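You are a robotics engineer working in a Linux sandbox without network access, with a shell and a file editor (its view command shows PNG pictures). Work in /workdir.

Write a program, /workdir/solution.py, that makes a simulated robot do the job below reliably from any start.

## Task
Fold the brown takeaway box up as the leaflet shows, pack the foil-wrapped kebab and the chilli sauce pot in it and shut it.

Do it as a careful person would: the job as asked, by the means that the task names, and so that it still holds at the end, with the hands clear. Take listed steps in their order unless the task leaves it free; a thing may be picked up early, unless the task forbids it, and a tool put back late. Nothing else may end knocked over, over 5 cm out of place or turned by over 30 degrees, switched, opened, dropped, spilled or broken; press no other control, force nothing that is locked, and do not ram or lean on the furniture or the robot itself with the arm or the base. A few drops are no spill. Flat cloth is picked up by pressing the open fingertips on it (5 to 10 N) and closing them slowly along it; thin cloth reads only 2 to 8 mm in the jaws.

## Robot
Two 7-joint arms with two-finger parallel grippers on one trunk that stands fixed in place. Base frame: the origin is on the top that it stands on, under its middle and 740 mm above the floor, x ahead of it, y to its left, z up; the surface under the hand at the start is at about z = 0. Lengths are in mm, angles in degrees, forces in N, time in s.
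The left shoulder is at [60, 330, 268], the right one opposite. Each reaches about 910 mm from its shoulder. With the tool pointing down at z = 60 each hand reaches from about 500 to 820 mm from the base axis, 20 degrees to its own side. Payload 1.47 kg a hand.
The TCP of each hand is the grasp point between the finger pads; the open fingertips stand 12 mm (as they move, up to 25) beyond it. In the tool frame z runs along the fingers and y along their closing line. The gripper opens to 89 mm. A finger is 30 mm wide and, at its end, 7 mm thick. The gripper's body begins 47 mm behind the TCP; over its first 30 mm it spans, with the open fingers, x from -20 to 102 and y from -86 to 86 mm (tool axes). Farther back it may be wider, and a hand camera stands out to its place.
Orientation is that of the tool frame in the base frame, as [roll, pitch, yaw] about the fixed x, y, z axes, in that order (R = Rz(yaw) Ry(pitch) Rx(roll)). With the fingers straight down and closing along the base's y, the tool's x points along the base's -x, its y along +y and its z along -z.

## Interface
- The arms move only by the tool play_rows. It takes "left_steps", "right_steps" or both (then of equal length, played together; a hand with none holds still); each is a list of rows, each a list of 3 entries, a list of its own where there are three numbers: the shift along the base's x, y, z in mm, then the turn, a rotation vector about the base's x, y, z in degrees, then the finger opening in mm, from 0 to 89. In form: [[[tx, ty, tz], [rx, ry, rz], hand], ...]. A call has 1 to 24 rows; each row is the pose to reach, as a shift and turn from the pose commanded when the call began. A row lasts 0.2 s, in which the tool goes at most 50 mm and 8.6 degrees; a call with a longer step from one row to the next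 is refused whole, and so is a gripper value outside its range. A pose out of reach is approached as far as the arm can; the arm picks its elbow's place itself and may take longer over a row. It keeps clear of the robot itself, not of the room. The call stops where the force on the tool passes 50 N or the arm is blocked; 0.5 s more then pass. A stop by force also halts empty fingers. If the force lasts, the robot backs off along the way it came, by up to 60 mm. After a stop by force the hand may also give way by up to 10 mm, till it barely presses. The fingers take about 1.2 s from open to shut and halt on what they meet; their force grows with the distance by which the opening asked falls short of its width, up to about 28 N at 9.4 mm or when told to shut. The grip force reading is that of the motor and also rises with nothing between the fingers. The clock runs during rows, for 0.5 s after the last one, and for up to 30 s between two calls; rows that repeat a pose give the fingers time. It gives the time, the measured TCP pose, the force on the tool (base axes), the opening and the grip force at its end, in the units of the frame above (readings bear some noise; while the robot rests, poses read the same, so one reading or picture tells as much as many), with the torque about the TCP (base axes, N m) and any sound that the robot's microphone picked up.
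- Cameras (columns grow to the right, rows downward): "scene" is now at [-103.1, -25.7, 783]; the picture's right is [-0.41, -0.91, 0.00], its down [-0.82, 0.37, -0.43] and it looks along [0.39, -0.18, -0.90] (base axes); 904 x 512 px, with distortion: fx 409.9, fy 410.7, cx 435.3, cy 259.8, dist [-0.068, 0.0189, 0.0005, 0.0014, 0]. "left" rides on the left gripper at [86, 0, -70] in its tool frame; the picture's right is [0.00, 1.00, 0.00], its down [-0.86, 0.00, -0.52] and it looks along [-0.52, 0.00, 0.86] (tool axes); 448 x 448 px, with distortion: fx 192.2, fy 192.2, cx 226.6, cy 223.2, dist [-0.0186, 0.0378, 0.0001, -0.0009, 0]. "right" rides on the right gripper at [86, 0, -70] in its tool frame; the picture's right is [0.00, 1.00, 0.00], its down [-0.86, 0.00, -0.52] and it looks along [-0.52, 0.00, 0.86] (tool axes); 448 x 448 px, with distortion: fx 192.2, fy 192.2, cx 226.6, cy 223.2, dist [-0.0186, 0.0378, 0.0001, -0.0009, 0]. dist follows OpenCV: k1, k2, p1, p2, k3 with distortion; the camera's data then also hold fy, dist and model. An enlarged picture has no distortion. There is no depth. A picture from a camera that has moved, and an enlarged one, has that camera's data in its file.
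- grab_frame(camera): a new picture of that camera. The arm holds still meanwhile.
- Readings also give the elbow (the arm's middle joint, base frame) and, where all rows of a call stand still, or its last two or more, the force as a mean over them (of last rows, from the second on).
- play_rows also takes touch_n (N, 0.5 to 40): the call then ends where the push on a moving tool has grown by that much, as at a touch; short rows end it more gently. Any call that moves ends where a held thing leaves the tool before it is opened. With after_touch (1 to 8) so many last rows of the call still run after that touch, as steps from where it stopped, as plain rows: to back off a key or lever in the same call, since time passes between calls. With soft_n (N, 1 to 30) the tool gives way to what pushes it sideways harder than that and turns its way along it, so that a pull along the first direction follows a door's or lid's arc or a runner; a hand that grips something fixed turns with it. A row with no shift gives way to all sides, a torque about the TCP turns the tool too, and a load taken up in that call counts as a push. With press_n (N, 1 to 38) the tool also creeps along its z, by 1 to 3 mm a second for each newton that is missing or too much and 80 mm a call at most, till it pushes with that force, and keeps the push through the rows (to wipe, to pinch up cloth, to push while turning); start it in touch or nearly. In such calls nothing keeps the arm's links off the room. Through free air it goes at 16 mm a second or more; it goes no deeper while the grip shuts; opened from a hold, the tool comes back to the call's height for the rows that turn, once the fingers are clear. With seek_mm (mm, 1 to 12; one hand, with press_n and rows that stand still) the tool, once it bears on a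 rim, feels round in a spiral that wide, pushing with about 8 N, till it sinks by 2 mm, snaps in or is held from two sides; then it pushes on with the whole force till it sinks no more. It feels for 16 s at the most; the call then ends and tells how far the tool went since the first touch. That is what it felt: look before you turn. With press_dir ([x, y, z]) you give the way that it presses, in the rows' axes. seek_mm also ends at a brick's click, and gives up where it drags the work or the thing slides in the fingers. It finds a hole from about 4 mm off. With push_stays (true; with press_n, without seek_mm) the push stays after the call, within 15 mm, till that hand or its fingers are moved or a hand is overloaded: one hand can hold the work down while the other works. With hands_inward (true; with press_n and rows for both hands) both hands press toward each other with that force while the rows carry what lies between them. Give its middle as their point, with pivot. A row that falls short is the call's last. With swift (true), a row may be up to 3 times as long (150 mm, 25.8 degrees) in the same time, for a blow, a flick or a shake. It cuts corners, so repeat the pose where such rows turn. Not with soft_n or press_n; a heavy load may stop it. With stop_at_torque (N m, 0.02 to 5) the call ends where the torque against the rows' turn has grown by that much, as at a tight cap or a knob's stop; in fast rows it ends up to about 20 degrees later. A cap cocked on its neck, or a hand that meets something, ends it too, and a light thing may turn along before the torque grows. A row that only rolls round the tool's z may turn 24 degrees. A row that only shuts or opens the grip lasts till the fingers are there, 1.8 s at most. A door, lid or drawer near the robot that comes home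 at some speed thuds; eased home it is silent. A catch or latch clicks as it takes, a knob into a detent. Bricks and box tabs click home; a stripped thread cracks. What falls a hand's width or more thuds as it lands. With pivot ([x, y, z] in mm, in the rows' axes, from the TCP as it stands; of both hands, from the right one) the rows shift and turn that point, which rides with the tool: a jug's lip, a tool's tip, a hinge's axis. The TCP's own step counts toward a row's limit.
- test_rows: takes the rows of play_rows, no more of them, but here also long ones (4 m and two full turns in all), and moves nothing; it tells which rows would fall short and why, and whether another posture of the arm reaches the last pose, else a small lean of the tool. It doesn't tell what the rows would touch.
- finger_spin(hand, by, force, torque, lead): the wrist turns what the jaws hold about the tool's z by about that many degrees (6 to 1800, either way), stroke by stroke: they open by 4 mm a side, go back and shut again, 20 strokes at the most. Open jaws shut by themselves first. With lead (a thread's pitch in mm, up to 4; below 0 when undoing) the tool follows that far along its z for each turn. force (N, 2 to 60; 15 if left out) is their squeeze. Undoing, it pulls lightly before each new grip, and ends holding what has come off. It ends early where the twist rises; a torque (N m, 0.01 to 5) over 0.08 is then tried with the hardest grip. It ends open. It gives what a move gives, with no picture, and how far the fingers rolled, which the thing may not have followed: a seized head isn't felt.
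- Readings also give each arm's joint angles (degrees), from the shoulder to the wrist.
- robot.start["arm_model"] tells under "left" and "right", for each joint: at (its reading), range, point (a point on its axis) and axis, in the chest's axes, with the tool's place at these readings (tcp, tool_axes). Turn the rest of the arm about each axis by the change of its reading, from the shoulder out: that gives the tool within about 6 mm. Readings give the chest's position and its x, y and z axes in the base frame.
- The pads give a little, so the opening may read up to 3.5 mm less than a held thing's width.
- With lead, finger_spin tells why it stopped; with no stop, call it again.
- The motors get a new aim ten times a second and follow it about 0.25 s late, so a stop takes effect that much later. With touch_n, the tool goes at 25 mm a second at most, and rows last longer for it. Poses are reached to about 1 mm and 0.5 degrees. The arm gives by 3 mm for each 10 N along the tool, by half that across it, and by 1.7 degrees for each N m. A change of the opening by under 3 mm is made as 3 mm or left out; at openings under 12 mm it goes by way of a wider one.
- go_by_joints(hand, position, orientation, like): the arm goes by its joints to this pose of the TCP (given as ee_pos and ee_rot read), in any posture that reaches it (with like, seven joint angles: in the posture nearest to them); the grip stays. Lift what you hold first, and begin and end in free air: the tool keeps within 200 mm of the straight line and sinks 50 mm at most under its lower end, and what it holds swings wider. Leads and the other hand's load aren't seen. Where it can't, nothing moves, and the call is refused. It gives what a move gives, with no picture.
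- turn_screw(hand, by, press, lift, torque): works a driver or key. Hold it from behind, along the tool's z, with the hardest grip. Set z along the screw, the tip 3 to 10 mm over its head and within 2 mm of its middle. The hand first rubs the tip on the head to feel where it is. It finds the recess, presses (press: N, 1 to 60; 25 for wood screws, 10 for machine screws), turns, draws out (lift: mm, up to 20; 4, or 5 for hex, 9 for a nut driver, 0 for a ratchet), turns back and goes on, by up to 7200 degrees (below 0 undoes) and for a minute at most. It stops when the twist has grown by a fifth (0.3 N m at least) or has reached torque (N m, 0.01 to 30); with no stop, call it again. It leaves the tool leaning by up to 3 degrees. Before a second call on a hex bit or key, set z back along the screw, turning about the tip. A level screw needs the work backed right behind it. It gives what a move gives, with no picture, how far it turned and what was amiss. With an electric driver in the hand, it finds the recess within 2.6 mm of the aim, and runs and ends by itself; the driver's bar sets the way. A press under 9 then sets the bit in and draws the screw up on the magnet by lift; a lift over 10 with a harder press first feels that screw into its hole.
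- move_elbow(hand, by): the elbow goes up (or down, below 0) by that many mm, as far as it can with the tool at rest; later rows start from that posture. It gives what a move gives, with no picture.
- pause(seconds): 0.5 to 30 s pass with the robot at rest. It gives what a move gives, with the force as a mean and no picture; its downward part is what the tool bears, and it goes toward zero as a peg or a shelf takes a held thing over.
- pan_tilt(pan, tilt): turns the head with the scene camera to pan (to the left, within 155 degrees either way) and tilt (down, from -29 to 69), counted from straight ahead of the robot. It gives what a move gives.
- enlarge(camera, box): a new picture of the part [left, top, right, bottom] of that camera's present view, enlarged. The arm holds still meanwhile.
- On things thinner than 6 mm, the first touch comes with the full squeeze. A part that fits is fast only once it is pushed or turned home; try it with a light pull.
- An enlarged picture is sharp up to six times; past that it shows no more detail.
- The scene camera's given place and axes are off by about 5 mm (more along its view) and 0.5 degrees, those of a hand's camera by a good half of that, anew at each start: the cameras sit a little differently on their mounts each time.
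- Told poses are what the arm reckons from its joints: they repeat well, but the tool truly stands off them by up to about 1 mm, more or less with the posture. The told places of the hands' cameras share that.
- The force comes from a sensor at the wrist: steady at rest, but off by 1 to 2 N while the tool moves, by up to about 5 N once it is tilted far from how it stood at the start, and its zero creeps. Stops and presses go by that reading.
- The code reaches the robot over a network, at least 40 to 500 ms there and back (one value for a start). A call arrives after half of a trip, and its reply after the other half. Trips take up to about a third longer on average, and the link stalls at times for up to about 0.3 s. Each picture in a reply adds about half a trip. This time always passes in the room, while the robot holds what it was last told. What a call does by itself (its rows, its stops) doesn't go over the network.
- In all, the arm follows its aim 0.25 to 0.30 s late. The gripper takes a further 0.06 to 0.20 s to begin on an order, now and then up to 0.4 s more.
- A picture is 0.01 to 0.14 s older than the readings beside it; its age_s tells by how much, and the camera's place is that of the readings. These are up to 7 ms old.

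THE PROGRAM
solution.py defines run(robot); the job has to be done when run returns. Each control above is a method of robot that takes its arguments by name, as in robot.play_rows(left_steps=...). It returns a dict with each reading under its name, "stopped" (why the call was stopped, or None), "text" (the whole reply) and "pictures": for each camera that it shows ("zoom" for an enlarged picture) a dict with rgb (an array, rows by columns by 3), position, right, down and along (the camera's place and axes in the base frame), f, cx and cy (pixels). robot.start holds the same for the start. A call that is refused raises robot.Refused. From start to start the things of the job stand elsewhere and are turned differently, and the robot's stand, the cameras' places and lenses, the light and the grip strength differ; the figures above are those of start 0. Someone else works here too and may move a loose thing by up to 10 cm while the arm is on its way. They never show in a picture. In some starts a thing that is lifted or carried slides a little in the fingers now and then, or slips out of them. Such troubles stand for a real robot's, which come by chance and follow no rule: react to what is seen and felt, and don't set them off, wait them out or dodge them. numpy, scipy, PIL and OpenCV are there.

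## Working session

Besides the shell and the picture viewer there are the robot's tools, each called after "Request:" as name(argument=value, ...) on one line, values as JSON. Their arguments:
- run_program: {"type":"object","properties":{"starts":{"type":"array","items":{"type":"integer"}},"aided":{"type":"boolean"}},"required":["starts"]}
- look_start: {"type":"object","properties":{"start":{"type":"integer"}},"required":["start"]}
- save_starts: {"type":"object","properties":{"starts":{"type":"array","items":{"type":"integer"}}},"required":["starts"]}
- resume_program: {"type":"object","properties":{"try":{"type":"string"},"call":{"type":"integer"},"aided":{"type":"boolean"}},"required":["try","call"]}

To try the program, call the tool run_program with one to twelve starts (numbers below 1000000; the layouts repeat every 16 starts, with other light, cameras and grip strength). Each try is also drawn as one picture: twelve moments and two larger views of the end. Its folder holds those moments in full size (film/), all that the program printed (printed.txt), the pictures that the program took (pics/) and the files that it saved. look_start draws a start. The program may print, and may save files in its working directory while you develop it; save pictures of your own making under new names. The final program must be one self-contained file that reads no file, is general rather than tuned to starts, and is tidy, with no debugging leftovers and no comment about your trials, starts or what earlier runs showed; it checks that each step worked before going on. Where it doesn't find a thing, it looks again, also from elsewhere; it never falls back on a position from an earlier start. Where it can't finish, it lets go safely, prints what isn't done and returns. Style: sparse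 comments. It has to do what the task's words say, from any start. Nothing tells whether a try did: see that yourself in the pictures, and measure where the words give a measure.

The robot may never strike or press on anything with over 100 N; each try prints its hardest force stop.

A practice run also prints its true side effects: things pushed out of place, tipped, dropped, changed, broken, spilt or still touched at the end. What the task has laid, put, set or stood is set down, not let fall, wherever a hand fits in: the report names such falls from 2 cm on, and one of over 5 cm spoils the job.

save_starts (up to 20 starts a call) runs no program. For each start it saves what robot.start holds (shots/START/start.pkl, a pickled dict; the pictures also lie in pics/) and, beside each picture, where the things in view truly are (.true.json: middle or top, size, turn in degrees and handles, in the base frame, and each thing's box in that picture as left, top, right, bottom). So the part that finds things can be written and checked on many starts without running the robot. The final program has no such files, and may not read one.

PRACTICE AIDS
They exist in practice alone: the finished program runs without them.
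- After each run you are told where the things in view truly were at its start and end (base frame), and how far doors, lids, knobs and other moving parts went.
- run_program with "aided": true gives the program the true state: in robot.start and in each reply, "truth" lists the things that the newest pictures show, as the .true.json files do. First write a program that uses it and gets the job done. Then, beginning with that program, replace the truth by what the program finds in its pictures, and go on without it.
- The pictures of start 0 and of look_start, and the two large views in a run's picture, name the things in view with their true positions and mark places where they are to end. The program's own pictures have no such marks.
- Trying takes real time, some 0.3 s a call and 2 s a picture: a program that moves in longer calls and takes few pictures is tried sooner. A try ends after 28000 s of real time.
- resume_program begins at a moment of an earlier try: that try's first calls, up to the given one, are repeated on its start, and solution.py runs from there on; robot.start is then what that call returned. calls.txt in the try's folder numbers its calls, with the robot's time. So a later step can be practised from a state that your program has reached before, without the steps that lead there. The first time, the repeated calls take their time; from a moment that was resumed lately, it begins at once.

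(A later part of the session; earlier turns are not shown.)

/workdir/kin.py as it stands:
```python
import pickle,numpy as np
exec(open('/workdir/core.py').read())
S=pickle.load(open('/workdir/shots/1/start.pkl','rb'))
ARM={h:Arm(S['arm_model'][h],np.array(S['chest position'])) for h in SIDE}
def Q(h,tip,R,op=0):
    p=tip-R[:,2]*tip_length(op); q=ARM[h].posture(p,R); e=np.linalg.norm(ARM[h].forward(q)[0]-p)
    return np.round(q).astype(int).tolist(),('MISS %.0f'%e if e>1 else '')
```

```bash
cd /workdir && cat job.py
```

```text
class Eyes:
    def __init__(self, b):
        self.b, self.casts, self.head = b, {}, None
        self.mounts = {camera: np.zeros(6) for camera in ("scene", *SIDE)}

    def view(self, camera, shot):
        links = [ball for hand in SIDE for ball in self.b.arms[hand].links(self.b.last[hand + "_joint angles"])]
        view = View(camera, shot, self.mounts[camera], links, self.casts.get(camera))
        self.casts.setdefault(camera, view.cast)
        return view

    def look(self, camera):
        view = self.view(camera, self.b.call("grab_frame", camera=camera)["pictures"][camera])
        if camera == "scene":
            self.head = view
        return view

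    def zoom(self, points):
        """The head camera's enlarged view of these points."""
        uv, size = self.head.project(points), np.array(self.head.card.shape[::-1])
        box = np.r_[np.clip(uv.min(0) - 20, 0, size - 60), np.clip(uv.max(0) + 20, 60, size)]
        return self.view("scene", self.b.call("enlarge", camera="scene", box=box.astype(int).tolist())["pictures"]["zoom"])


def blank_distances():
    mask = np.ones((500, 500), np.uint8)
    for corners in panels({}).values():
        cv2.fillPoly(mask, [np.round(corners[:, :2] / 2 + 250).astype(np.int32)], 0)
    return 2 * cv2.distanceTransform(mask, cv2.DIST_L2, 5)


BLANK = blank_distances()
ROBOT = [(np.array([0, 0, z]), 50) for z in (0, 50, 100)] + [(np.array([30, 0, 165]), 45)] + \
        [(np.array([43 - 0.22 * z, 0, z]), 38) for z in range(200, 760, 40)] + \
        [(np.array([60, y, z]), 63 if z < 200 else 80) for y in (-330, 330) for z in range(0, 300, 45)]


def gaps(frames, points):
    """The distance of these points from the flat blank, for each of its poses."""
    return np.array([sample(BLANK, np.clip(f.local(points)[..., :2] / 2 + 250, 0, 499)) for f in frames])


def glide(*stops):
    """Poses of the box from stop to stop, each (x, y, heading)."""
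    frames = []
    for a, b in zip(np.array(stops), np.array(stops[1:])):
        n = int(np.max(np.abs(b - a) / [20, 20, 5])) + 1
        frames += [Frame(*(a + (b - a) * k / n)) for k in range(1, n + 1)]
    return frames


def trouble(arm, pose, obstacles):
    """Zero for a pose that the arm takes with ease and clear of everything, else more the worse it is."""
    tip, R, opening = pose
    length, half = tip_length(opening), opening / 2
    p = tip - R[:, 2] * length
    q = arm.posture(p, R)
    tcp, _, joints, _ = arm.forward(q)
    hand = [((0, s * y, z), r) for s in (-1, 1) for y, z, r in
            ((half + 1, length - 8, 14), (half + 2, length - 30, 15), (32 + 0.77 * half, -45, 22))]
    hand += [((0, 0, -80), 48), ((0, 0, -135), 50), ((45, 0, -65), 28), ((80, 0, -65), 28)]
    balls = [(p + R @ at, r) for at, r in hand] + [(joints[3] + (joints[5] - joints[3]) * k, 55) for k in (0.5, 0.75, 1)]
    (a, ra), (b, rb) = (map(np.array, zip(*group)) for group in (balls + [(joints[6], 55)], obstacles))
    gap = (np.linalg.norm(a[:, None] - b, axis=2) - ra[:, None] - rb).min()
    elbow_out = abs(joints[2][1]) - abs(arm.shoulder[1]) if q[1] < 0 else 0
    over = [3 * (q[3] - 175), 45 - q[3], abs(q[6]) - 160, 18 - q[5], (elbow_out - 55) / 3,
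            5 * (np.linalg.norm(tcp - p) - 1), 2 * (8 - gap), (30 - gap) / 5]
    return np.clip(over, 0, None).sum()


class Load:
    """How a loose thing is gripped: the fingertips' height, their openings and its place across the box."""

    def __init__(self, name, z, wide, narrow, loose, x):
        self.name, self.z, self.wide, self.narrow, self.loose, self.x = name, z, wide, narrow, loose, x
        self.at, self.yaw = None, 0

    def grips(self):
        """The directions of the camera and the leans towards it that will do."""
        if self.name == "kebab":
            return [(self.yaw + turn, lean) for turn in (0, 180) for lean in (0, 10, -10, 20, -20)]
        return [(yaw, lean) for yaw in range(0, 360, 15) for lean in (10, 15, 20)]

    def points(self):
        return np.array([self.at + [cos(self.yaw) * u, sin(self.yaw) * u, 0] for u in range(-52, 53, 26)]
                        if self.name == "kebab" else [self.at])


def leaning(yaw, lean):
    return Frame(0, 0, yaw).tool(0, lean)


def skirt(start, end):
    """The corner by which a level move keeps away from the robot's feet."""
    inner, outer = sorted((start, end), key=lambda p: p[0])
    return np.array([outer[0], inner[1] + 0.3 * (outer[1] - inner[1]), start[2]])


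class Job:
    def __init__(self, robot):
        self.b = Hands(robot)
        self.eyes = Eyes(self.b)
        self.box, self.folds, self.holder = Frame(220, 0, 0), {}, None
        self.kebab, self.pot = Load("kebab", 12, 70, 37, 48, 17), Load("chilli sauce pot", 15, 64, 43.5, 60, -33)
        self.others, self.packed = {}, []

    def stages(self):
        return [("finding the things", self.survey), ("clearing the kebab out of the way", self.make_room),
                ("raising the front wall", self.raise_front), ("turning the blank round", self.turn_blank),
                ("raising the back wall", self.crease_walls), ("folding the ears in", self.fold_ears),
                ("locking the side walls", self.roll_sides), ("packing the kebab", lambda: self.pack(self.kebab)),
                ("packing the chilli sauce", lambda: self.pack(self.pot)), ("folding the lid's wings", self.fold_wings),
                ("shutting the lid", self.shut)]

    def survey(self):
        b, eyes = self.b, self.eyes
        b.call("pan_tilt", pan=0, tilt=64)
        for _ in range(3):
            for hand in sorted(SIDE, key=lambda h: -abs(b.pose(h)[0][1])):
                rest(b, hand)
            head = eyes.look("scene")
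            first, _ = fit([head], search(head, {}, self.box, range(-180, 180, 4)), {})
            views = [eyes.zoom(first.world(np.vstack(list(panels({}).values())))), *map(eyes.look, SIDE)]
            b.play({hand: [(np.array([310, y * 250, 270]), down(y * 90))] for hand, y in SIDE.items()})
            b.call("pause", seconds=0.5)
            views += map(eyes.look, SIDE)
            b.play({hand: [(np.array([360, y * 345, 300]), down(0))] for hand, y in SIDE.items()})
            last, count = fit([eyes.look("scene")], first, {})
            if count > 100 and np.linalg.norm(last.origin - first.origin) < 3:
                break
        else:
            raise Failed("the flat box was not found")
        self.box, _ = fit(views, first, {}, calibrate=True)
        self.edge = table_edge(eyes.head)
        if self.edge is None or abs(self.box.heading) > 70:
            raise Failed("the box cannot be worked on where it lies")
        self.plans = [Plan(view, 0, self.edge) for view in [eyes.head] + views]
        self.find([eyes.head] + views, [self.kebab, self.pot])

    def spot(self, views, loads):
        """Notes where these views show the loose things. Gives the loads that they don't show."""
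        pots = {}
        for view in views:
            for colour, at in find_pots(view, self.edge):
                pots.setdefault(colour, []).append(at)
        pots = {colour: np.median(seen, axis=0) for colour, seen in pots.items()}
        self.others.update({colour: at for colour, at in pots.items() if colour != "red"})
        missing = list(loads)
        if self.pot in loads and "red" in pots:
            self.pot.at = pots["red"]
            missing.remove(self.pot)
        if self.kebab in loads:
            score, at, yaw = max((find_kebab(view, self.edge) for view in views), key=lambda found: found[0])
            if score > 0.27:
                self.kebab.at, self.kebab.yaw = at, yaw
                missing.remove(self.kebab)
        return missing

    def find(self, views, loads):
        b, eyes = self.b, self.eyes
        loads = self.spot(views, loads)
        for hand, y in SIDE.items():
            for tip, yaw in (((430, 150, 320), 0), ((380, 330, 290), -50)):
                if loads:
                    b.swing(hand, np.multiply(tip, [1, y, 1]), down(yaw * y))
                    b.call("pause", seconds=0.5)
                    loads = self.spot([eyes.look(hand), eyes.look("scene")], loads)
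            rest(b, hand)
        if loads:
            raise Failed(f"the {loads[0].name} was not found")

    def pots(self):
        return np.array([self.pot.at, *self.others.values()])

    def crowding(self, frames):
        """How much the flat blank in these poses comes too near the pots."""
        return np.clip(POT_RADIUS + 16 - gaps(frames, self.pots()), 0, None).max(1).sum()

    def plan(self):
        """Chooses the way of the half turn and the places at which the box is worked on."""
        start, x = (*self.box.origin[:2], self.box.heading), min(295, self.edge - 40)
        ys, options = range(-150, 151, 10), []
        for near, s in SIDE.items():
            goal = min(ys, key=lambda y: 10 * self.crowding([Frame(x, y, 180)]) + abs(y - s * 15))
            for y in ys:
                for early in (0, 30, 60):
                    frames = glide(start, (x - 35, y, start[2] - s * early), (x - 35, y, -s * 135), (x, goal, -s * 180))
                    cost = 10 * self.crowding(frames) + abs(y - goal) + early / 30 + 100 * (s * start[1] < 0)
                    options.append((cost, near, frames))
        _, self.near, self.turn = min(options, key=lambda option: option[0])
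        self.far = OTHER[self.near]
        self.sites = {hand: min((Frame(self.edge - 40, y, 180 - s * 15) for y in range(-150, 151, 5)), key=lambda f:
                                10 * self.crowding(glide((*f.origin[:2], 165), (*f.origin[:2], 195))) + abs(f.origin[1] + s * max(30, 260 - 0.6 * self.edge)))
                      for hand, s in SIDE.items()}
        self.home = Frame(min(300, self.edge - 50), self.turn[-1].origin[1] / 3, 180)

    def swept(self):
        return self.turn + list(self.sites.values())

    def obstacles(self, load):
        balls = ROBOT + [(at + EZ * 12, 25) for at in self.others.values()]
        balls += [(at + EZ * 12, 24) for other in (self.kebab, self.pot) if other is not load for at in other.points()]
        for corners in panels(self.folds).values():
            balls += [(at, 3) for a, b in zip(corners, np.roll(corners, 1, 0))
                      for at in self.box.world(np.linspace(a, b, int(np.linalg.norm(b - a) / 15) + 1)) if at[2] > 20]
        return balls

    def best_grip(self, load, onward=None, hands=SIDE):
        """The least troublesome hand, camera direction and lean, with the poses onward from there."""
        obstacles, options = self.obstacles(load), []
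        for hand in hands:
            arm = self.b.arms[hand]
            for yaw, lean in load.grips():
                cost = abs(lean) / 5 + abs(wrap(yaw - arm.outward(load.at))) / 60 + 6 * (SIDE[hand] * load.at[1] < 0)
                cost += sum(trouble(arm, (load.at + EZ * z, leaning(yaw, lean), load.wide), obstacles) for z in (load.z, 100))
                for way in onward(hand, yaw, lean) if onward else [[]]:
                    extra = sum(trouble(arm, (tip, R, load.narrow), obstacles) for tip, R in way[:-1]) if cost < 100 else 0
                    options.append((cost + extra, hand, yaw, lean, way))
        return min(options, key=lambda option: option[0])

    def pick(self, load, onward):
        """Picks a thing up. Gives the hand and the poses by which it goes on."""
        b, hovering = self.b, None
        for _ in range(7):
            _, hand, yaw, lean, way = self.best_grip(load, onward, [hovering] if hovering else SIDE)
            at, R = load.at, leaning(yaw, lean)
            if not hovering:
                rest(b, OTHER[hand], 170 * (SIDE[hand] * at[1] < 0))
                rest(b, hand)
                if self.folds and SIDE[hand] * at[1] < 200:
                    b.swing(hand, self.aloft(hand, at), R, load.wide)
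                else:
                    b.swing(hand, at + EZ * 100, R, load.wide)
            b.move(hand, (at + EZ * 100, R, load.wide))
            b.call("pause", seconds=0.5)
            lost = self.spot([self.eyes.look(hand)], [load])
            if not lost and np.linalg.norm(load.at - at) < 20:
                _, _, yaw, lean, way = self.best_grip(load, onward, [hand])
                if np.linalg.norm(rotvec(leaning(yaw, lean) @ R.T)) > 25:
                    hovering = hand
                    continue
                if self.close_on(hand, load, leaning(yaw, lean)):
                    return hand, way
                lost = True
            hovering = None if lost or self.best_grip(load, onward, [hand])[0] > 15 else hand
            if not hovering:
                self.retire(hand)
            if lost:
                rest(b, OTHER[hand])
                self.find(list(map(self.eyes.look, ("scene", *SIDE))), [load])
        raise Failed(f"the {load.name} could not be picked up")

    def close_on(self, hand, load, R):
        b, at = self.b, load.at + EZ * load.z
        b.move(hand, (load.at + EZ * 60, R), (load.at + EZ * 42,))
        if not b.move(hand, (at,), step=4, touch_n=4):
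            b.move(hand, (at, None, load.narrow + 7), (at, None, load.narrow), *[(None,)] * 3, step=5)
            if b.grips(hand):
                return True
            b.move(hand, (None, None, load.wide), (None,), (None,))
        b.move(hand, (load.at + EZ * 100,))
        return False

    def retire(self, hand):
        """Back to rest, over the upright lid if that is in the way."""
        tip = self.b.pose(hand)[0]
        if self.folds and SIDE[hand] * tip[1] < 200:
            self.b.move(hand, (self.aloft(hand, tip),))
        rest(self.b, hand)

    def aloft(self, hand, at):
        """A point near this one, but above the lid and well within reach."""
        return np.array([max(at[0], 220), np.clip(at[1], SIDE[hand] * 330 - 560, SIDE[hand] * 330 + 560), 300])

    def bring(self, load, onward):
        """Carries a thing and sets it down. False if it was lost on the way."""
        b = self.b
        hand, way = self.pick(load, onward)
        end = way[-1][0]
        try:
            b.shift(hand, EZ * (way[0][0][2] - load.z), step=15, loaded=True)
            b.move(hand, *way[:-1], step=20, turn=6, loaded=True)
            b.move(hand, (end + EZ * 14, way[-1][1]), step=15, loaded=True)
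            kept = b.grips(hand)
        except Slipped:
            kept = False
        if kept:
            b.touch(hand, -EZ * 15, 2.5, 1)
            b.move(hand, (None, None, load.loose), (None,), (None,))
            load.at, load.yaw = end * [1, 1, 0], split(way[-1][1])[1]
        b.shift(hand, EZ * max(0, 100 - b.pose(hand)[0][2]))
        return hand, kept

    def make_room(self):
        kebab = self.kebab
        for _ in range(4):
            self.plan()
            if gaps(self.swept(), kebab.points()).min() > 30:
                return
            spot, axis = self.parking()

            def onward(hand, yaw, lean):
                start, end = kebab.at + EZ * 52, spot + EZ * 52
                return [[(skirt(start, end), leaning(yaw, lean)), (end, R), (spot + EZ * 14, R), (spot + EZ * kebab.z, R)]
                        for R in (leaning(axis, lean), leaning(axis + 180, lean))]

            hand, kept = self.bring(kebab, onward)
            self.retire(hand)
            rest(self.b, OTHER[hand])
            if not kept:
                self.find(list(map(self.eyes.look, ("scene", *SIDE))), [kebab])
        raise Failed("the kebab is still in the way")

    def parking(self):
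        """The nearest bare place, with the kebab's direction there, that the blank never sweeps and a hand can reach."""
        kebab, points = self.kebab, self.plans[0].points
        table = np.max([plan.pale | plan.card for plan in self.plans], axis=0)
        room = np.minimum(gaps(self.swept(), points).min(0), np.linalg.norm(points[:, :, None] - self.pots(), axis=3).min(2) - 40)
        options = []
        for yaw in range(0, 180, 30):
            fits = (mean_over(table, patch(yaw, -76, 76, -26, 26)) > 0.97) & (mean_over(room < 44, patch(yaw, -52, 52, -2, 2)) < 0.005)
            options += [(np.linalg.norm(at - kebab.at) + abs(wrap(2 * (yaw - kebab.yaw))) / 20, at, yaw)
                        for at in points[::4, ::4][fits[::4, ::4]] if at[0] > 200 and at[1] * kebab.at[1] > 0]
        for _, at, yaw in sorted(options, key=lambda option: option[0]):
            arm = self.b.arms["left" if at[1] > 0 else "right"]
            if min(trouble(arm, (at + EZ * kebab.z, leaning(camera, 0), kebab.wide), ROBOT) for camera in (yaw, yaw + 180)) < 5:
                return at, yaw
        raise Failed("there is no room on the table")

    def locate(self, *hands):
        eyes = self.eyes
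        parts = panels(self.folds)
        views = [eyes.zoom(self.box.world(np.vstack(list(parts.values())))), *map(eyes.look, hands)]
        self.box, count = fit(views, self.box, self.folds)

    def raise_front(self):
        b, near, far = self.b, self.near, self.far
        self.locate(*SIDE)
        f, s = self.box, SIDE[near]
        b.swing(far, f.at(-28, 0, 160), f.tool(180 - s, -3), 85)
        b.swing(near, f.at(139, s * 35, 160), f.tool(s * 90, -1), 0)
        hold(b, far, f.at(-28, 0, 0), 18)
        self.locate(near)
        scoop_front(b, self.box, near, lift_front(b, self.box, near))
        self.holder, self.folds["front"] = near, 70
        release(b, far, f.at(-28, -s * 30, 70), f.at(75, -s * 160, 95))

    def turn_blank(self):
        b = self.b
        self.locate(self.far)
        carry(b, self.near, self.box, self.turn)
        self.box = self.turn[-1]
        self.locate(self.far)

    def crease_walls(self):
        b, near, far = self.b, self.near, self.far
        hold_flap(b, self.box, far)
        crease_front(b, self.box, near)
        self.holder, self.folds["front"] = None, 85
        raise_back(b, self.box, near)
        crease_back(b, self.box, near)
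        self.folds["back"] = 82
        rest(b, near)
        self.locate(near)
        take_front(b, self.box, near)
        self.holder, self.folds["front"] = near, 90
        release(b, far, self.box.at(-10, self.box.side(far) * 215, 110))

    def place(self, hand, site):
        """Takes the box to a site by its front wall, and keeps hold of it."""
        b, other = self.b, OTHER[hand]
        if self.holder != hand:
            take_front(b, self.box, hand)
            if self.holder:
                drop_front(b, self.box, other)
            self.holder = hand
        rest(b, other)
        carry(b, hand, self.box, [site])
        self.box = site
        self.locate(other)

    def fold_ears(self):
        for hand in (self.far, self.near):
            self.place(OTHER[hand], self.sites[hand])
            fold_ears(self.b, self.box, hand)
            self.folds["ears", self.box.side(hand)] = 90
            rest(self.b, hand)
            self.locate(hand)

    def roll_sides(self):
        b = self.b
        for hand in (self.near, self.far):
            if self.holder == hand:
                self.place(OTHER[hand], self.sites[hand])
            b.clicks = 0
            right_back(b, self.box, hand)
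            if not roll_side(b, self.box, hand):
                raise Failed("the inner wall did not roll over")
            press_side(b, self.box, hand, 10, 10)
            print("clicks", b.clicks)
            self.folds["side", self.box.side(hand)] = self.folds["back"] = 90
            b.move(hand, (self.box.at(20, self.box.side(hand) * 200, 150),))
            rest(b, hand)
            self.locate(hand)
        self.place(self.holder, self.home)
        drop_front(b, self.box, self.holder)
        rest(b, self.holder)
        self.holder = None

    def pack(self, load):
        b = self.b
        self.locate(*SIDE)
        f = self.box

        def onward(hand, yaw, lean):
            t, y = f.side(hand), f.local(load.at)[1]
            start, low = load.at + EZ * (load.z + 40), load.z + 40
            last = 0 if load is self.pot else -t * 90
            R, middle = (leaning(f.heading + camera, lean) for camera in (last, last * 2 / 3 - t * 30))
            if t * y > 150:
                gate, turned = f.at(-10, t * 265, low), leaning(f.heading - t * 80, lean)
                way = [(skirt(start, gate), leaning(yaw, lean)), (gate, turned), (f.at(0, t * 225, 100), turned), (f.at(30, t * 130, 100), middle)]
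            else:
                way = [(f.at(130, np.sign(y) * 140, z), R) for z in (low, 100)]
            return [way + [(f.at(load.x, 0, 97), R), (f.at(load.x, 0, load.z + CARD), R)]]

        hand, kept = self.bring(load, onward)
        t = f.side(hand)
        b.move(hand, (f.at(25, t * 100, 105),), (f.at(25, t * 230, 150), down(f.heading - t * 90)), step=20)
        for hand in SIDE:
            rest(b, hand)

    def fold_wings(self):
        b, near, far = self.b, self.near, self.far
        self.locate(*SIDE)
        take_tuck(b, self.box, near)
        fold_wing(b, self.box, far)
        self.folds["wing", self.box.side(far)] = 93
        rest(b, far)
        self.locate(far)
        take_tuck(b, self.box, far)
        drop_tuck(b, self.box, near)
        fold_wing(b, self.box, near)
        self.folds["wing", self.box.side(near)] = 93
        rest(b, near)
        drop_tuck(b, self.box, far)
        rest(b, far)

    def shut(self):
        b, near, far = self.b, self.near, self.far
        self.locate(*SIDE)
        pin_box(b, self.box, near)
        self.locate(far)
        take_tuck(b, self.box, far, -90)
        crease_tuck(b, self.box, far)
        drop_tuck(b, self.box, far)
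        self.folds.update(lid=-8, tuck=52)
        rest(b, far)
        self.locate(far)
        print("height", shut_lid(b, self.box, far))
        self.folds.update(lid=90, tuck=90)
        release(b, near, self.box.at(5, self.box.side(near) * 170, 130))
        for hand in SIDE:
            rest(b, hand)
        self.locate(*SIDE)
```

```bash
cd /workdir && cat dev.py; cat mk.py; cat ld.py; cat lg.sh; cat dry.py
```

```text
import pickle, traceback, base64, zlib
PIV={'front wall':(63.5,0),'back wall':(-63.5,0),'left outer wall':(0,-101),'right outer wall':(0,101)}
_Hands=Hands
class Hands(_Hands):
    def __init__(s,robot):
        super().__init__(robot); s.truth={}; s.fresh=set(); s.note(robot.start); s.n=FIRST; s.elbow=0; s.log=[]
    def note(s,r):
        if r.get('truth'):
            new={t['name'].replace('brown takeaway box ','').replace('brown takeaway box','box'):t for t in r['truth']}
            s.truth.update(new); s.fresh=set(new)
    def call(s,name,**k):
        if s.n>=STOP: raise SystemError('stop')
        s.n+=1; r=super().call(name,**k); s.note(r)
        x=[l for l in r['text'].split('\n') if name not in('grab_frame','enlarge') and l and not l.startswith(('left_','right_','left joints','right joints','chest','head pan','time_s')) and 'as was asked' not in l]
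        if x: print('   [%d]'%s.n,' | '.join(x).replace('; the commanded pose is now the measured one','')[:220])
        s.elbow=max(s.elbow,s.arms['left'].forward(np.array(s.last['left_joint angles']))[2][2][1]-330)
        if s.truth:
            import sys; fr=sys._getframe(1); names=[]
            while fr and len(names)<8: names.append(fr.f_code.co_name); fr=fr.f_back
            names=[n for n in names if n not in('play','move','call','shift')]
            f=s.true_box()
            s.log.append('%d %s t%.0f box %.1f %.1f %.1f | %s | %s'%(s.n,'<'.join(names[:2]),s.last['time_s'],*f.origin[:2],f.heading,s.ang(),' | '.join('%s %s f%s w%.1f q%s'%(h[0],np.round(f.local(s.tip(h))).astype(int).tolist(),np.round(s.force(h)@f.R,1).tolist(),s.width(h),np.round(s.last[h+'_joint angles']).astype(int).tolist()) for h in SIDE))+' | '+' '.join('%s%s y%s t%s'%(n[0],t['centre'],t['yaw'],t['tilt']) for n,t in s.truth.items() if n.startswith(('foil','chilli'))))
        return r
    def true_box(s):
        t=s.truth['box']; a=t['yaw']-90; c=np.array(t['centre'][:2],float)
        L=[(0,0)]; W=[c]
        for n,p in PIV.items():
            if n in s.fresh: L.append(p); W.append(s.truth[n]['pivot'][:2])
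        if 'box' not in s.fresh and len(L)>1: L=L[1:]; W=W[1:]
        L=np.array(L,float); W=np.array(W,float)
        if len(L)>=2:
            l=L-L.mean(0); w=W-W.mean(0); a2=np.degrees(np.arctan2((l[:,0]*w[:,1]-l[:,1]*w[:,0]).sum(),(l*w).sum()))
            a+=np.clip((a2-a+180)%360-180,-.5,.5) if 'box' in s.fresh else (a2-a+180)%360-180
        c=(W-L@rot(EZ,a)[:2,:2].T).mean(0)
        return Frame(*c,a)
    def ang(s):
        return ' '.join('%s=%.0f'%(n.replace('left ','L').replace('right ','R').replace(' wall','').replace(' ',''),t['now'])+'?'*(n not in s.fresh) for n,t in sorted(s.truth.items()) if 'now' in t and abs(t['now'])>3)
SHOTS=[]
_Eyes=Eyes
class Eyes(_Eyes):
    def view(s,camera,shot):
        v=super().view(camera,shot); b=s.b; j=s.job
        if b.truth and DUMP:
            f=b.true_box(); sh=dict(shot); sh['rgb']=cv2.imencode('.png',shot['rgb'])[1]
            SHOTS.append(dict(n=b.n,stage=j.stage,camera=camera,shot=sh,mount=v.mount,links=v.links,cast=s.casts[camera],folds=dict(j.folds),guess=(*j.box.origin[:2],j.box.heading),box=(*f.origin[:2],f.heading),truth=dict(b.truth),hands={h:b.pose(h) for h in SIDE},holder=j.holder))
        return v
def err(f,g): return '%.1f %.1f %.1f'%(*g.local(f.origin)[:2],wrap(f.heading-g.heading))
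class Dev(Job):
    def __init__(s,robot):
        super().__init__(robot); s.eyes.job=s; s.stage=0
    def locate(s,*a,**k):
        before=s.box; r=super().locate(*a,**k)
        if s.b.truth:
            g=s.b.true_box(); print(' #%d loc'%s.b.n,''.join(x[0] for x in a),err(before,g),'>',err(s.box,g))
            if CHEAT and (np.linalg.norm(s.box.origin-g.origin)>2.5 or abs(wrap(s.box.heading-g.heading))>1): s.box=Frame(*g.origin[:2],before.heading+wrap(g.heading-before.heading))
        return r
    def spot(s,views,loads):
        r=super().spot(views,loads)
        for l in loads:
            t=s.b.truth.get('foil-wrapped kebab' if l is s.kebab else l.name)
            if t: print(' #%d'%s.b.n,l.name[:6],'missing' if l in r else '%s %s'%(np.round(l.at[:2]-t['centre'][:2],1),round(wrap(2*(l.yaw-t['yaw']))/2) if l is s.kebab else ''))
            if t and CHEAT and (l in r or np.linalg.norm(l.at[:2]-t['centre'][:2])>6):
                l.at=np.r_[t['centre'][:2],0]; l.yaw=t['yaw']; r=[x for x in r if x is not l]
        return r
    def state(s):
        d={k:v for k,v in s.__dict__.items() if k not in('b','eyes','plans','kebab','pot','box','turn','sites','home','packed')}
        F=lambda f:(*map(float,f.origin[:2]),float(f.heading))
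        if hasattr(s,'turn'): d['_frames']=([F(f) for f in s.turn],{h:F(f) for h,f in s.sites.items()},F(s.home))
        d['_box']=F(s.box); d['_loads']=[dict(l.__dict__) for l in (s.kebab,s.pot)]; d['_eyes']=(s.eyes.mounts,s.eyes.casts); d['_b']=(s.b.opening,s.b.aim,s.b.n,s.b.truth)
        d['_packed']=[l is s.kebab for l in s.packed]
        return pickle.dumps(d)
    def restore(s,data):
        d=pickle.loads(data); s.box=Frame(*d.pop('_box'))
        if '_frames' in d:
            a,b,c=d.pop('_frames'); s.turn=[Frame(*x) for x in a]; s.sites={h:Frame(*x) for h,x in b.items()}; s.home=Frame(*c)
        for l,x in zip((s.kebab,s.pot),d.pop('_loads')): l.at,l.yaw=x['at'],x['yaw']
        s.eyes.mounts,s.eyes.casts=d.pop('_eyes'); s.b.opening,s.b.aim,s.b.n,truth=d.pop('_b'); s.b.truth={**truth,**s.b.truth} if s.b.truth else {}
        s.packed=[s.kebab if k else s.pot for k in d.pop('_packed')]
        s.__dict__.update(d); s.eyes.look('scene')
def run(robot):
    j=Dev(robot); b=j.b; states={}
    if STATE: j.restore(zlib.decompress(base64.b64decode(STATE)))
    try:
        for i,(name,fn) in enumerate(j.stages()):
            if not BEGIN<=i<END: continue
            j.stage=i; states[i]=(b.n,j.state()); b.elbow=0; fn()
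            print('== %d #%d t%.0f elbow %.0f'%(i,b.n,b.last['time_s'],b.elbow),b.ang() if b.truth and VERB else '')
        states[END]=(b.n,j.state())
    except Exception:
        print(''.join(traceback.format_exc().splitlines(True)[-12:])); print('\n'.join(b.log[-2:]))
    pickle.dump(states,open('states.pkl','wb')); open('log.txt','w').write('\n'.join(b.log))
    if SHOTS: pickle.dump(SHOTS,open('shots.pkl','wb'))
#!/usr/bin/env python3
# mk.py [run=044_start1 begin=5] [end=7] [cheat=1] [dump=1] [verb=1] | final
import sys,pickle,base64,zlib,py_compile
a=dict(x.split('=') for x in sys.argv[1:] if '=' in x); R=lambda n:open('/workdir/'+n).read()
src=R('core.py')+R('vision.py')+R('steps.py')+R('job.py')
if 'chunk' in a: src=src.replace('min(24, 170 // turn)','min(%s, 170 // turn)'%a['chunk'])
if 'final' in sys.argv: src+=R('main.py')
else:
    state='';first=0
    if 'run' in a:
        first,st=pickle.load(open('/workdir/runs/%s/states.pkl'%a['run'],'rb'))[int(a['begin'])]; state=base64.b64encode(zlib.compress(st)).decode(); print('resume at call',first)
    src+='\nSTOP=%s'%a.get('stop',99999)
    src+='\nBEGIN=%s;END=%s;CHEAT=%s;DUMP=%s;VERB=%s;FIRST=%d;STATE=%r\n'%(a.get('begin',0),a.get('end',99),a.get('cheat',0),a.get('dump',1),a.get('verb',0),first,state)+R('dev.py')
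open('/workdir/solution.py','w').write(src); py_compile.compile('/workdir/solution.py',doraise=True)
import pickle,sys,glob
exec(open('/workdir/kin.py').read())
for n in ('vision','steps','job'): exec(open(f'/workdir/{n}.py').read())
def shots(run): return pickle.load(open(f'/workdir/runs/{run}/shots.pkl','rb'))
def V(d):
    sh=dict(d['shot']); sh['rgb']=cv2.imdecode(sh['rgb'],1)
    return View(d['camera'],sh,d['mount'].copy(),d['links'],d['cast'])
def save(name,ims,cols=3,h=448):
    ims=[np.clip(i,0,255).astype(np.uint8) for i in ims]; ims=[np.dstack([i]*3) if i.ndim==2 else i for i in ims]
    ims=[cv2.resize(i,(int(i.shape[1]*h/i.shape[0]),h),interpolation=cv2.INTER_AREA) for i in ims]
    rows=[np.hstack(ims[i:i+cols]) for i in range(0,len(ims),cols)]; w=max(r.shape[1] for r in rows)
    cv2.imwrite('/workdir/tmp/'+name+'.png',np.vstack([np.pad(r,((0,0),(0,w-r.shape[1]),(0,0))) for r in rows])[...,::-1])
def fixfolds(fo):
    fo=dict(fo)
    for t in(-1,1):
        if ('ears',t) in fo: fo['front ear',t]=fo['back ear',t]=fo.pop(('ears',t))
    return fo
def groups(run):
    G=[]
    for d in shots(run):
        d['folds']=fixfolds(d['folds'])
        if d['camera']=='scene' and 'dist' not in d['shot']: G.append([d])
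        elif G and d['camera']!='scene' and d['n']==G[-1][-1]['n']+1: G[-1].append(d)
    return G
#!/bin/bash
# lg.sh RUN FROM TO [cols]
awk -v a=$2 -v b=$3 '$1>=a && $1<=b' /workdir/runs/$1/log.txt | sed 's/ | [fc]\[[^|]*$//' | cut -c1-${4:-300}
# dry run of the whole job, without physics: python3 dry.py LAYOUT [verbose]
import sys,pickle
exec(open('/workdir/kin.py').read())
for n in ('vision','steps','job'): exec(open(f'/workdir/{n}.py').read())
LAY={0:((226,-112,22),(216,-458,-158),(33,112)),8:((217,-112,-32),(285,-443,137),(171,158)),9:((265,-114,-20),(183,-478,14),(158,138)),12:((203,-92,-28),(189,-533,73),(164,214)),
1:((207,136,1),(280,-190,116),(213,473)),2:((210,133,20),(185,-164,165),(166,462)),3:((223,172,13),(234,-106,-3),(191,482)),4:((233,170,-25),(200,-164,83),(187,456)),5:((240,123,-9),(324,-135,-71),(198,460)),
6:((246,185,7),(240,-250,29),(159,508)),7:((222,207,9),(171,-240,-18),(156,563)),10:((217,190,-19),(193,-187,-135),(194,546)),11:((236,120,-4),(113,-177,54),(221,621)),14:((227,124,-27),(92,-166,-64),(281,561)),
13:((159,113,-9),(184,-204,149),(178,561)),15:((184,177,8),(247,-222,56),(235,566))}
class Dry(Hands):
    def __init__(s):
        class R: start=S
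        super().__init__(R); s.last=dict(S); s.log={}; s.qs={}; s.qq={}
        for h in SIDE: s.last[h+'_contact_force']=[0,0,0]
    def measured(s,h): return s.aim[h] if hasattr(s,'aim') else super().measured(h)
    def width(s,h): return s.opening[h]+5
    def force(s,h): s.k=getattr(s,'k',0)+1; return np.array([9.,0,0])*(s.k%2==0)
    def touch(s,h,by,*a,**k): s.shift(h,np.asarray(by)*.55); return True
    def note(s,h,q):
        import inspect
        st=[f.function for f in inspect.stack(0)]; name=next(n for n in st[2:] if n not in('call','play','move','shift','touch','press','leave','swing','grip','hold','pinch','<lambda>'))
        tcp,R,J,_=ARM[h].forward(q); s.qs[h]=(tcp,R,J); s.qq[h]=q
        balls=lambda tcp,R,J:[(tcp+R@a,r) for a,r in (((0,0,0),20),((0,40,-45),25),((0,-40,-45),25),((0,0,-80),45),((0,0,-135),48),((80,0,-65),28))]+[(J[3]+(J[5]-J[3])*k,52) for k in(.4,.7,1)]+[(J[6],52)]
        B=balls(tcp,R,J); gap=lambda O:min(np.linalg.norm(a-b)-r-t for a,r in B for b,t in O)
        v=[q[3],-q[3],abs(q[6]),-q[5],abs(J[2][1])-330 if q[1]<0 else 0,-gap(ROBOT),-gap(balls(*s.qs[OTHER[h]])) if OTHER[h] in s.qs else -99,max(abs(b[1])+r for b,r in B)]
        key=(s.stage,name,h[0]); s.log[key]=np.maximum(s.log.get(key,v),v)
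    def call(s,name,**k):
        if name=='go_by_joints':
            h=k['hand']; q0=s.qq.get(h,ARM[h].posture(*s.aim[h],0)); q1=np.array(k['like'])
            for a in np.linspace(0,1,9)[1:]: s.note(h,q0+(q1-q0)*a)
            s.aim[h]=(np.array(k['position']),Rotation.from_euler('xyz',k['orientation'],degrees=True).as_matrix())
        if name=='play_rows':
            for h in SIDE:
                rows=k.get(h+'_steps',[])
                for i,(t,r,g) in enumerate(rows):
                    assert np.linalg.norm(np.array(t)-(rows[i-1][0] if i else 0))<=50
                    if i%2==0 or i==len(rows)-1: s.note(h,ARM[h].posture(s.aim[h][0]+t,Rotation.from_rotvec(np.radians(r)).as_matrix()@s.aim[h][1],s.qq[h][2] if h in s.qq else 0))
        return dict(stopped=None,text='')
class DJ(Job):
    def __init__(s,n):
        class R: start=S
        super().__init__(R); s.b=Dry(); box,k,c=LAY[n]; s.box=Frame(*box); s.kebab.at=np.array([*k[:2],0.]); s.kebab.yaw=k[2]; s.pot.at=np.array([*c,0.])
        A=n in(0,8,9,12); o=50*(n in(13,15)); s.edge=385-o
        s.others={x:np.array([x-o,190 if A else 490-o,0.]) for x in (285,85)}
        class P: pass
        p=P(); p.points=grid(-40,s.edge-4,-740,740,2.5); y=p.points[...,1]; p.pale=p.card=(y>(-750 if A else -450-o))&(y<(450 if A else 750-o)); s.plans=[p]
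        class E:
            def look(s,c): return None
        s.eyes=E()
        for h in SIDE: s.b.aim[h]=(np.array([360,SIDE[h]*345,312.]),down(0))
    def locate(s,*a,**k): pass
    def angle(s,*a,**k): return 90
    def spot(s,v,l): return []
    def pick(s,load,onward):
        g=s.best_grip(load,onward); print('  ',load.name[:5],'cost %.0f'%g[0],g[1:4],'to',np.round(g[4][-1][0]).tolist(),round(split(g[4][-1][1])[1])); return super().pick(load,onward)
if __name__=='__main__':
  for n in map(int,sys.argv[1].split(',')):
    j=DJ(n); print('LAYOUT',n)
    for i,(name,fn) in enumerate(j.stages()[1:],1):
        j.b.stage=i; fn()
        if i==1: print('  ',j.near,'turn',j.turn[-1].origin[:2],'gap %.0f'%(gaps(j.swept(),j.pots()).min()-23.5),{h:f.origin[:2].tolist() for h,f in j.sites.items()},j.home.origin[:2].round())
    for key,v in j.b.log.items():
        w=[f'{n} {abs(x) if n in("J4min",) else (-x if n in("J6","robot","arms") else x):.0f}' for n,x,l in zip(('J4','J4min','J7','J6','elbow','robot','arms','y'),v,(176,-40,165,-12,70,-5,-5,465 if n in(0,8,9,12) and key[2]=='l' else 720)) if x>l]
        if w: print('     ',*key,'|',', '.join(w))
```

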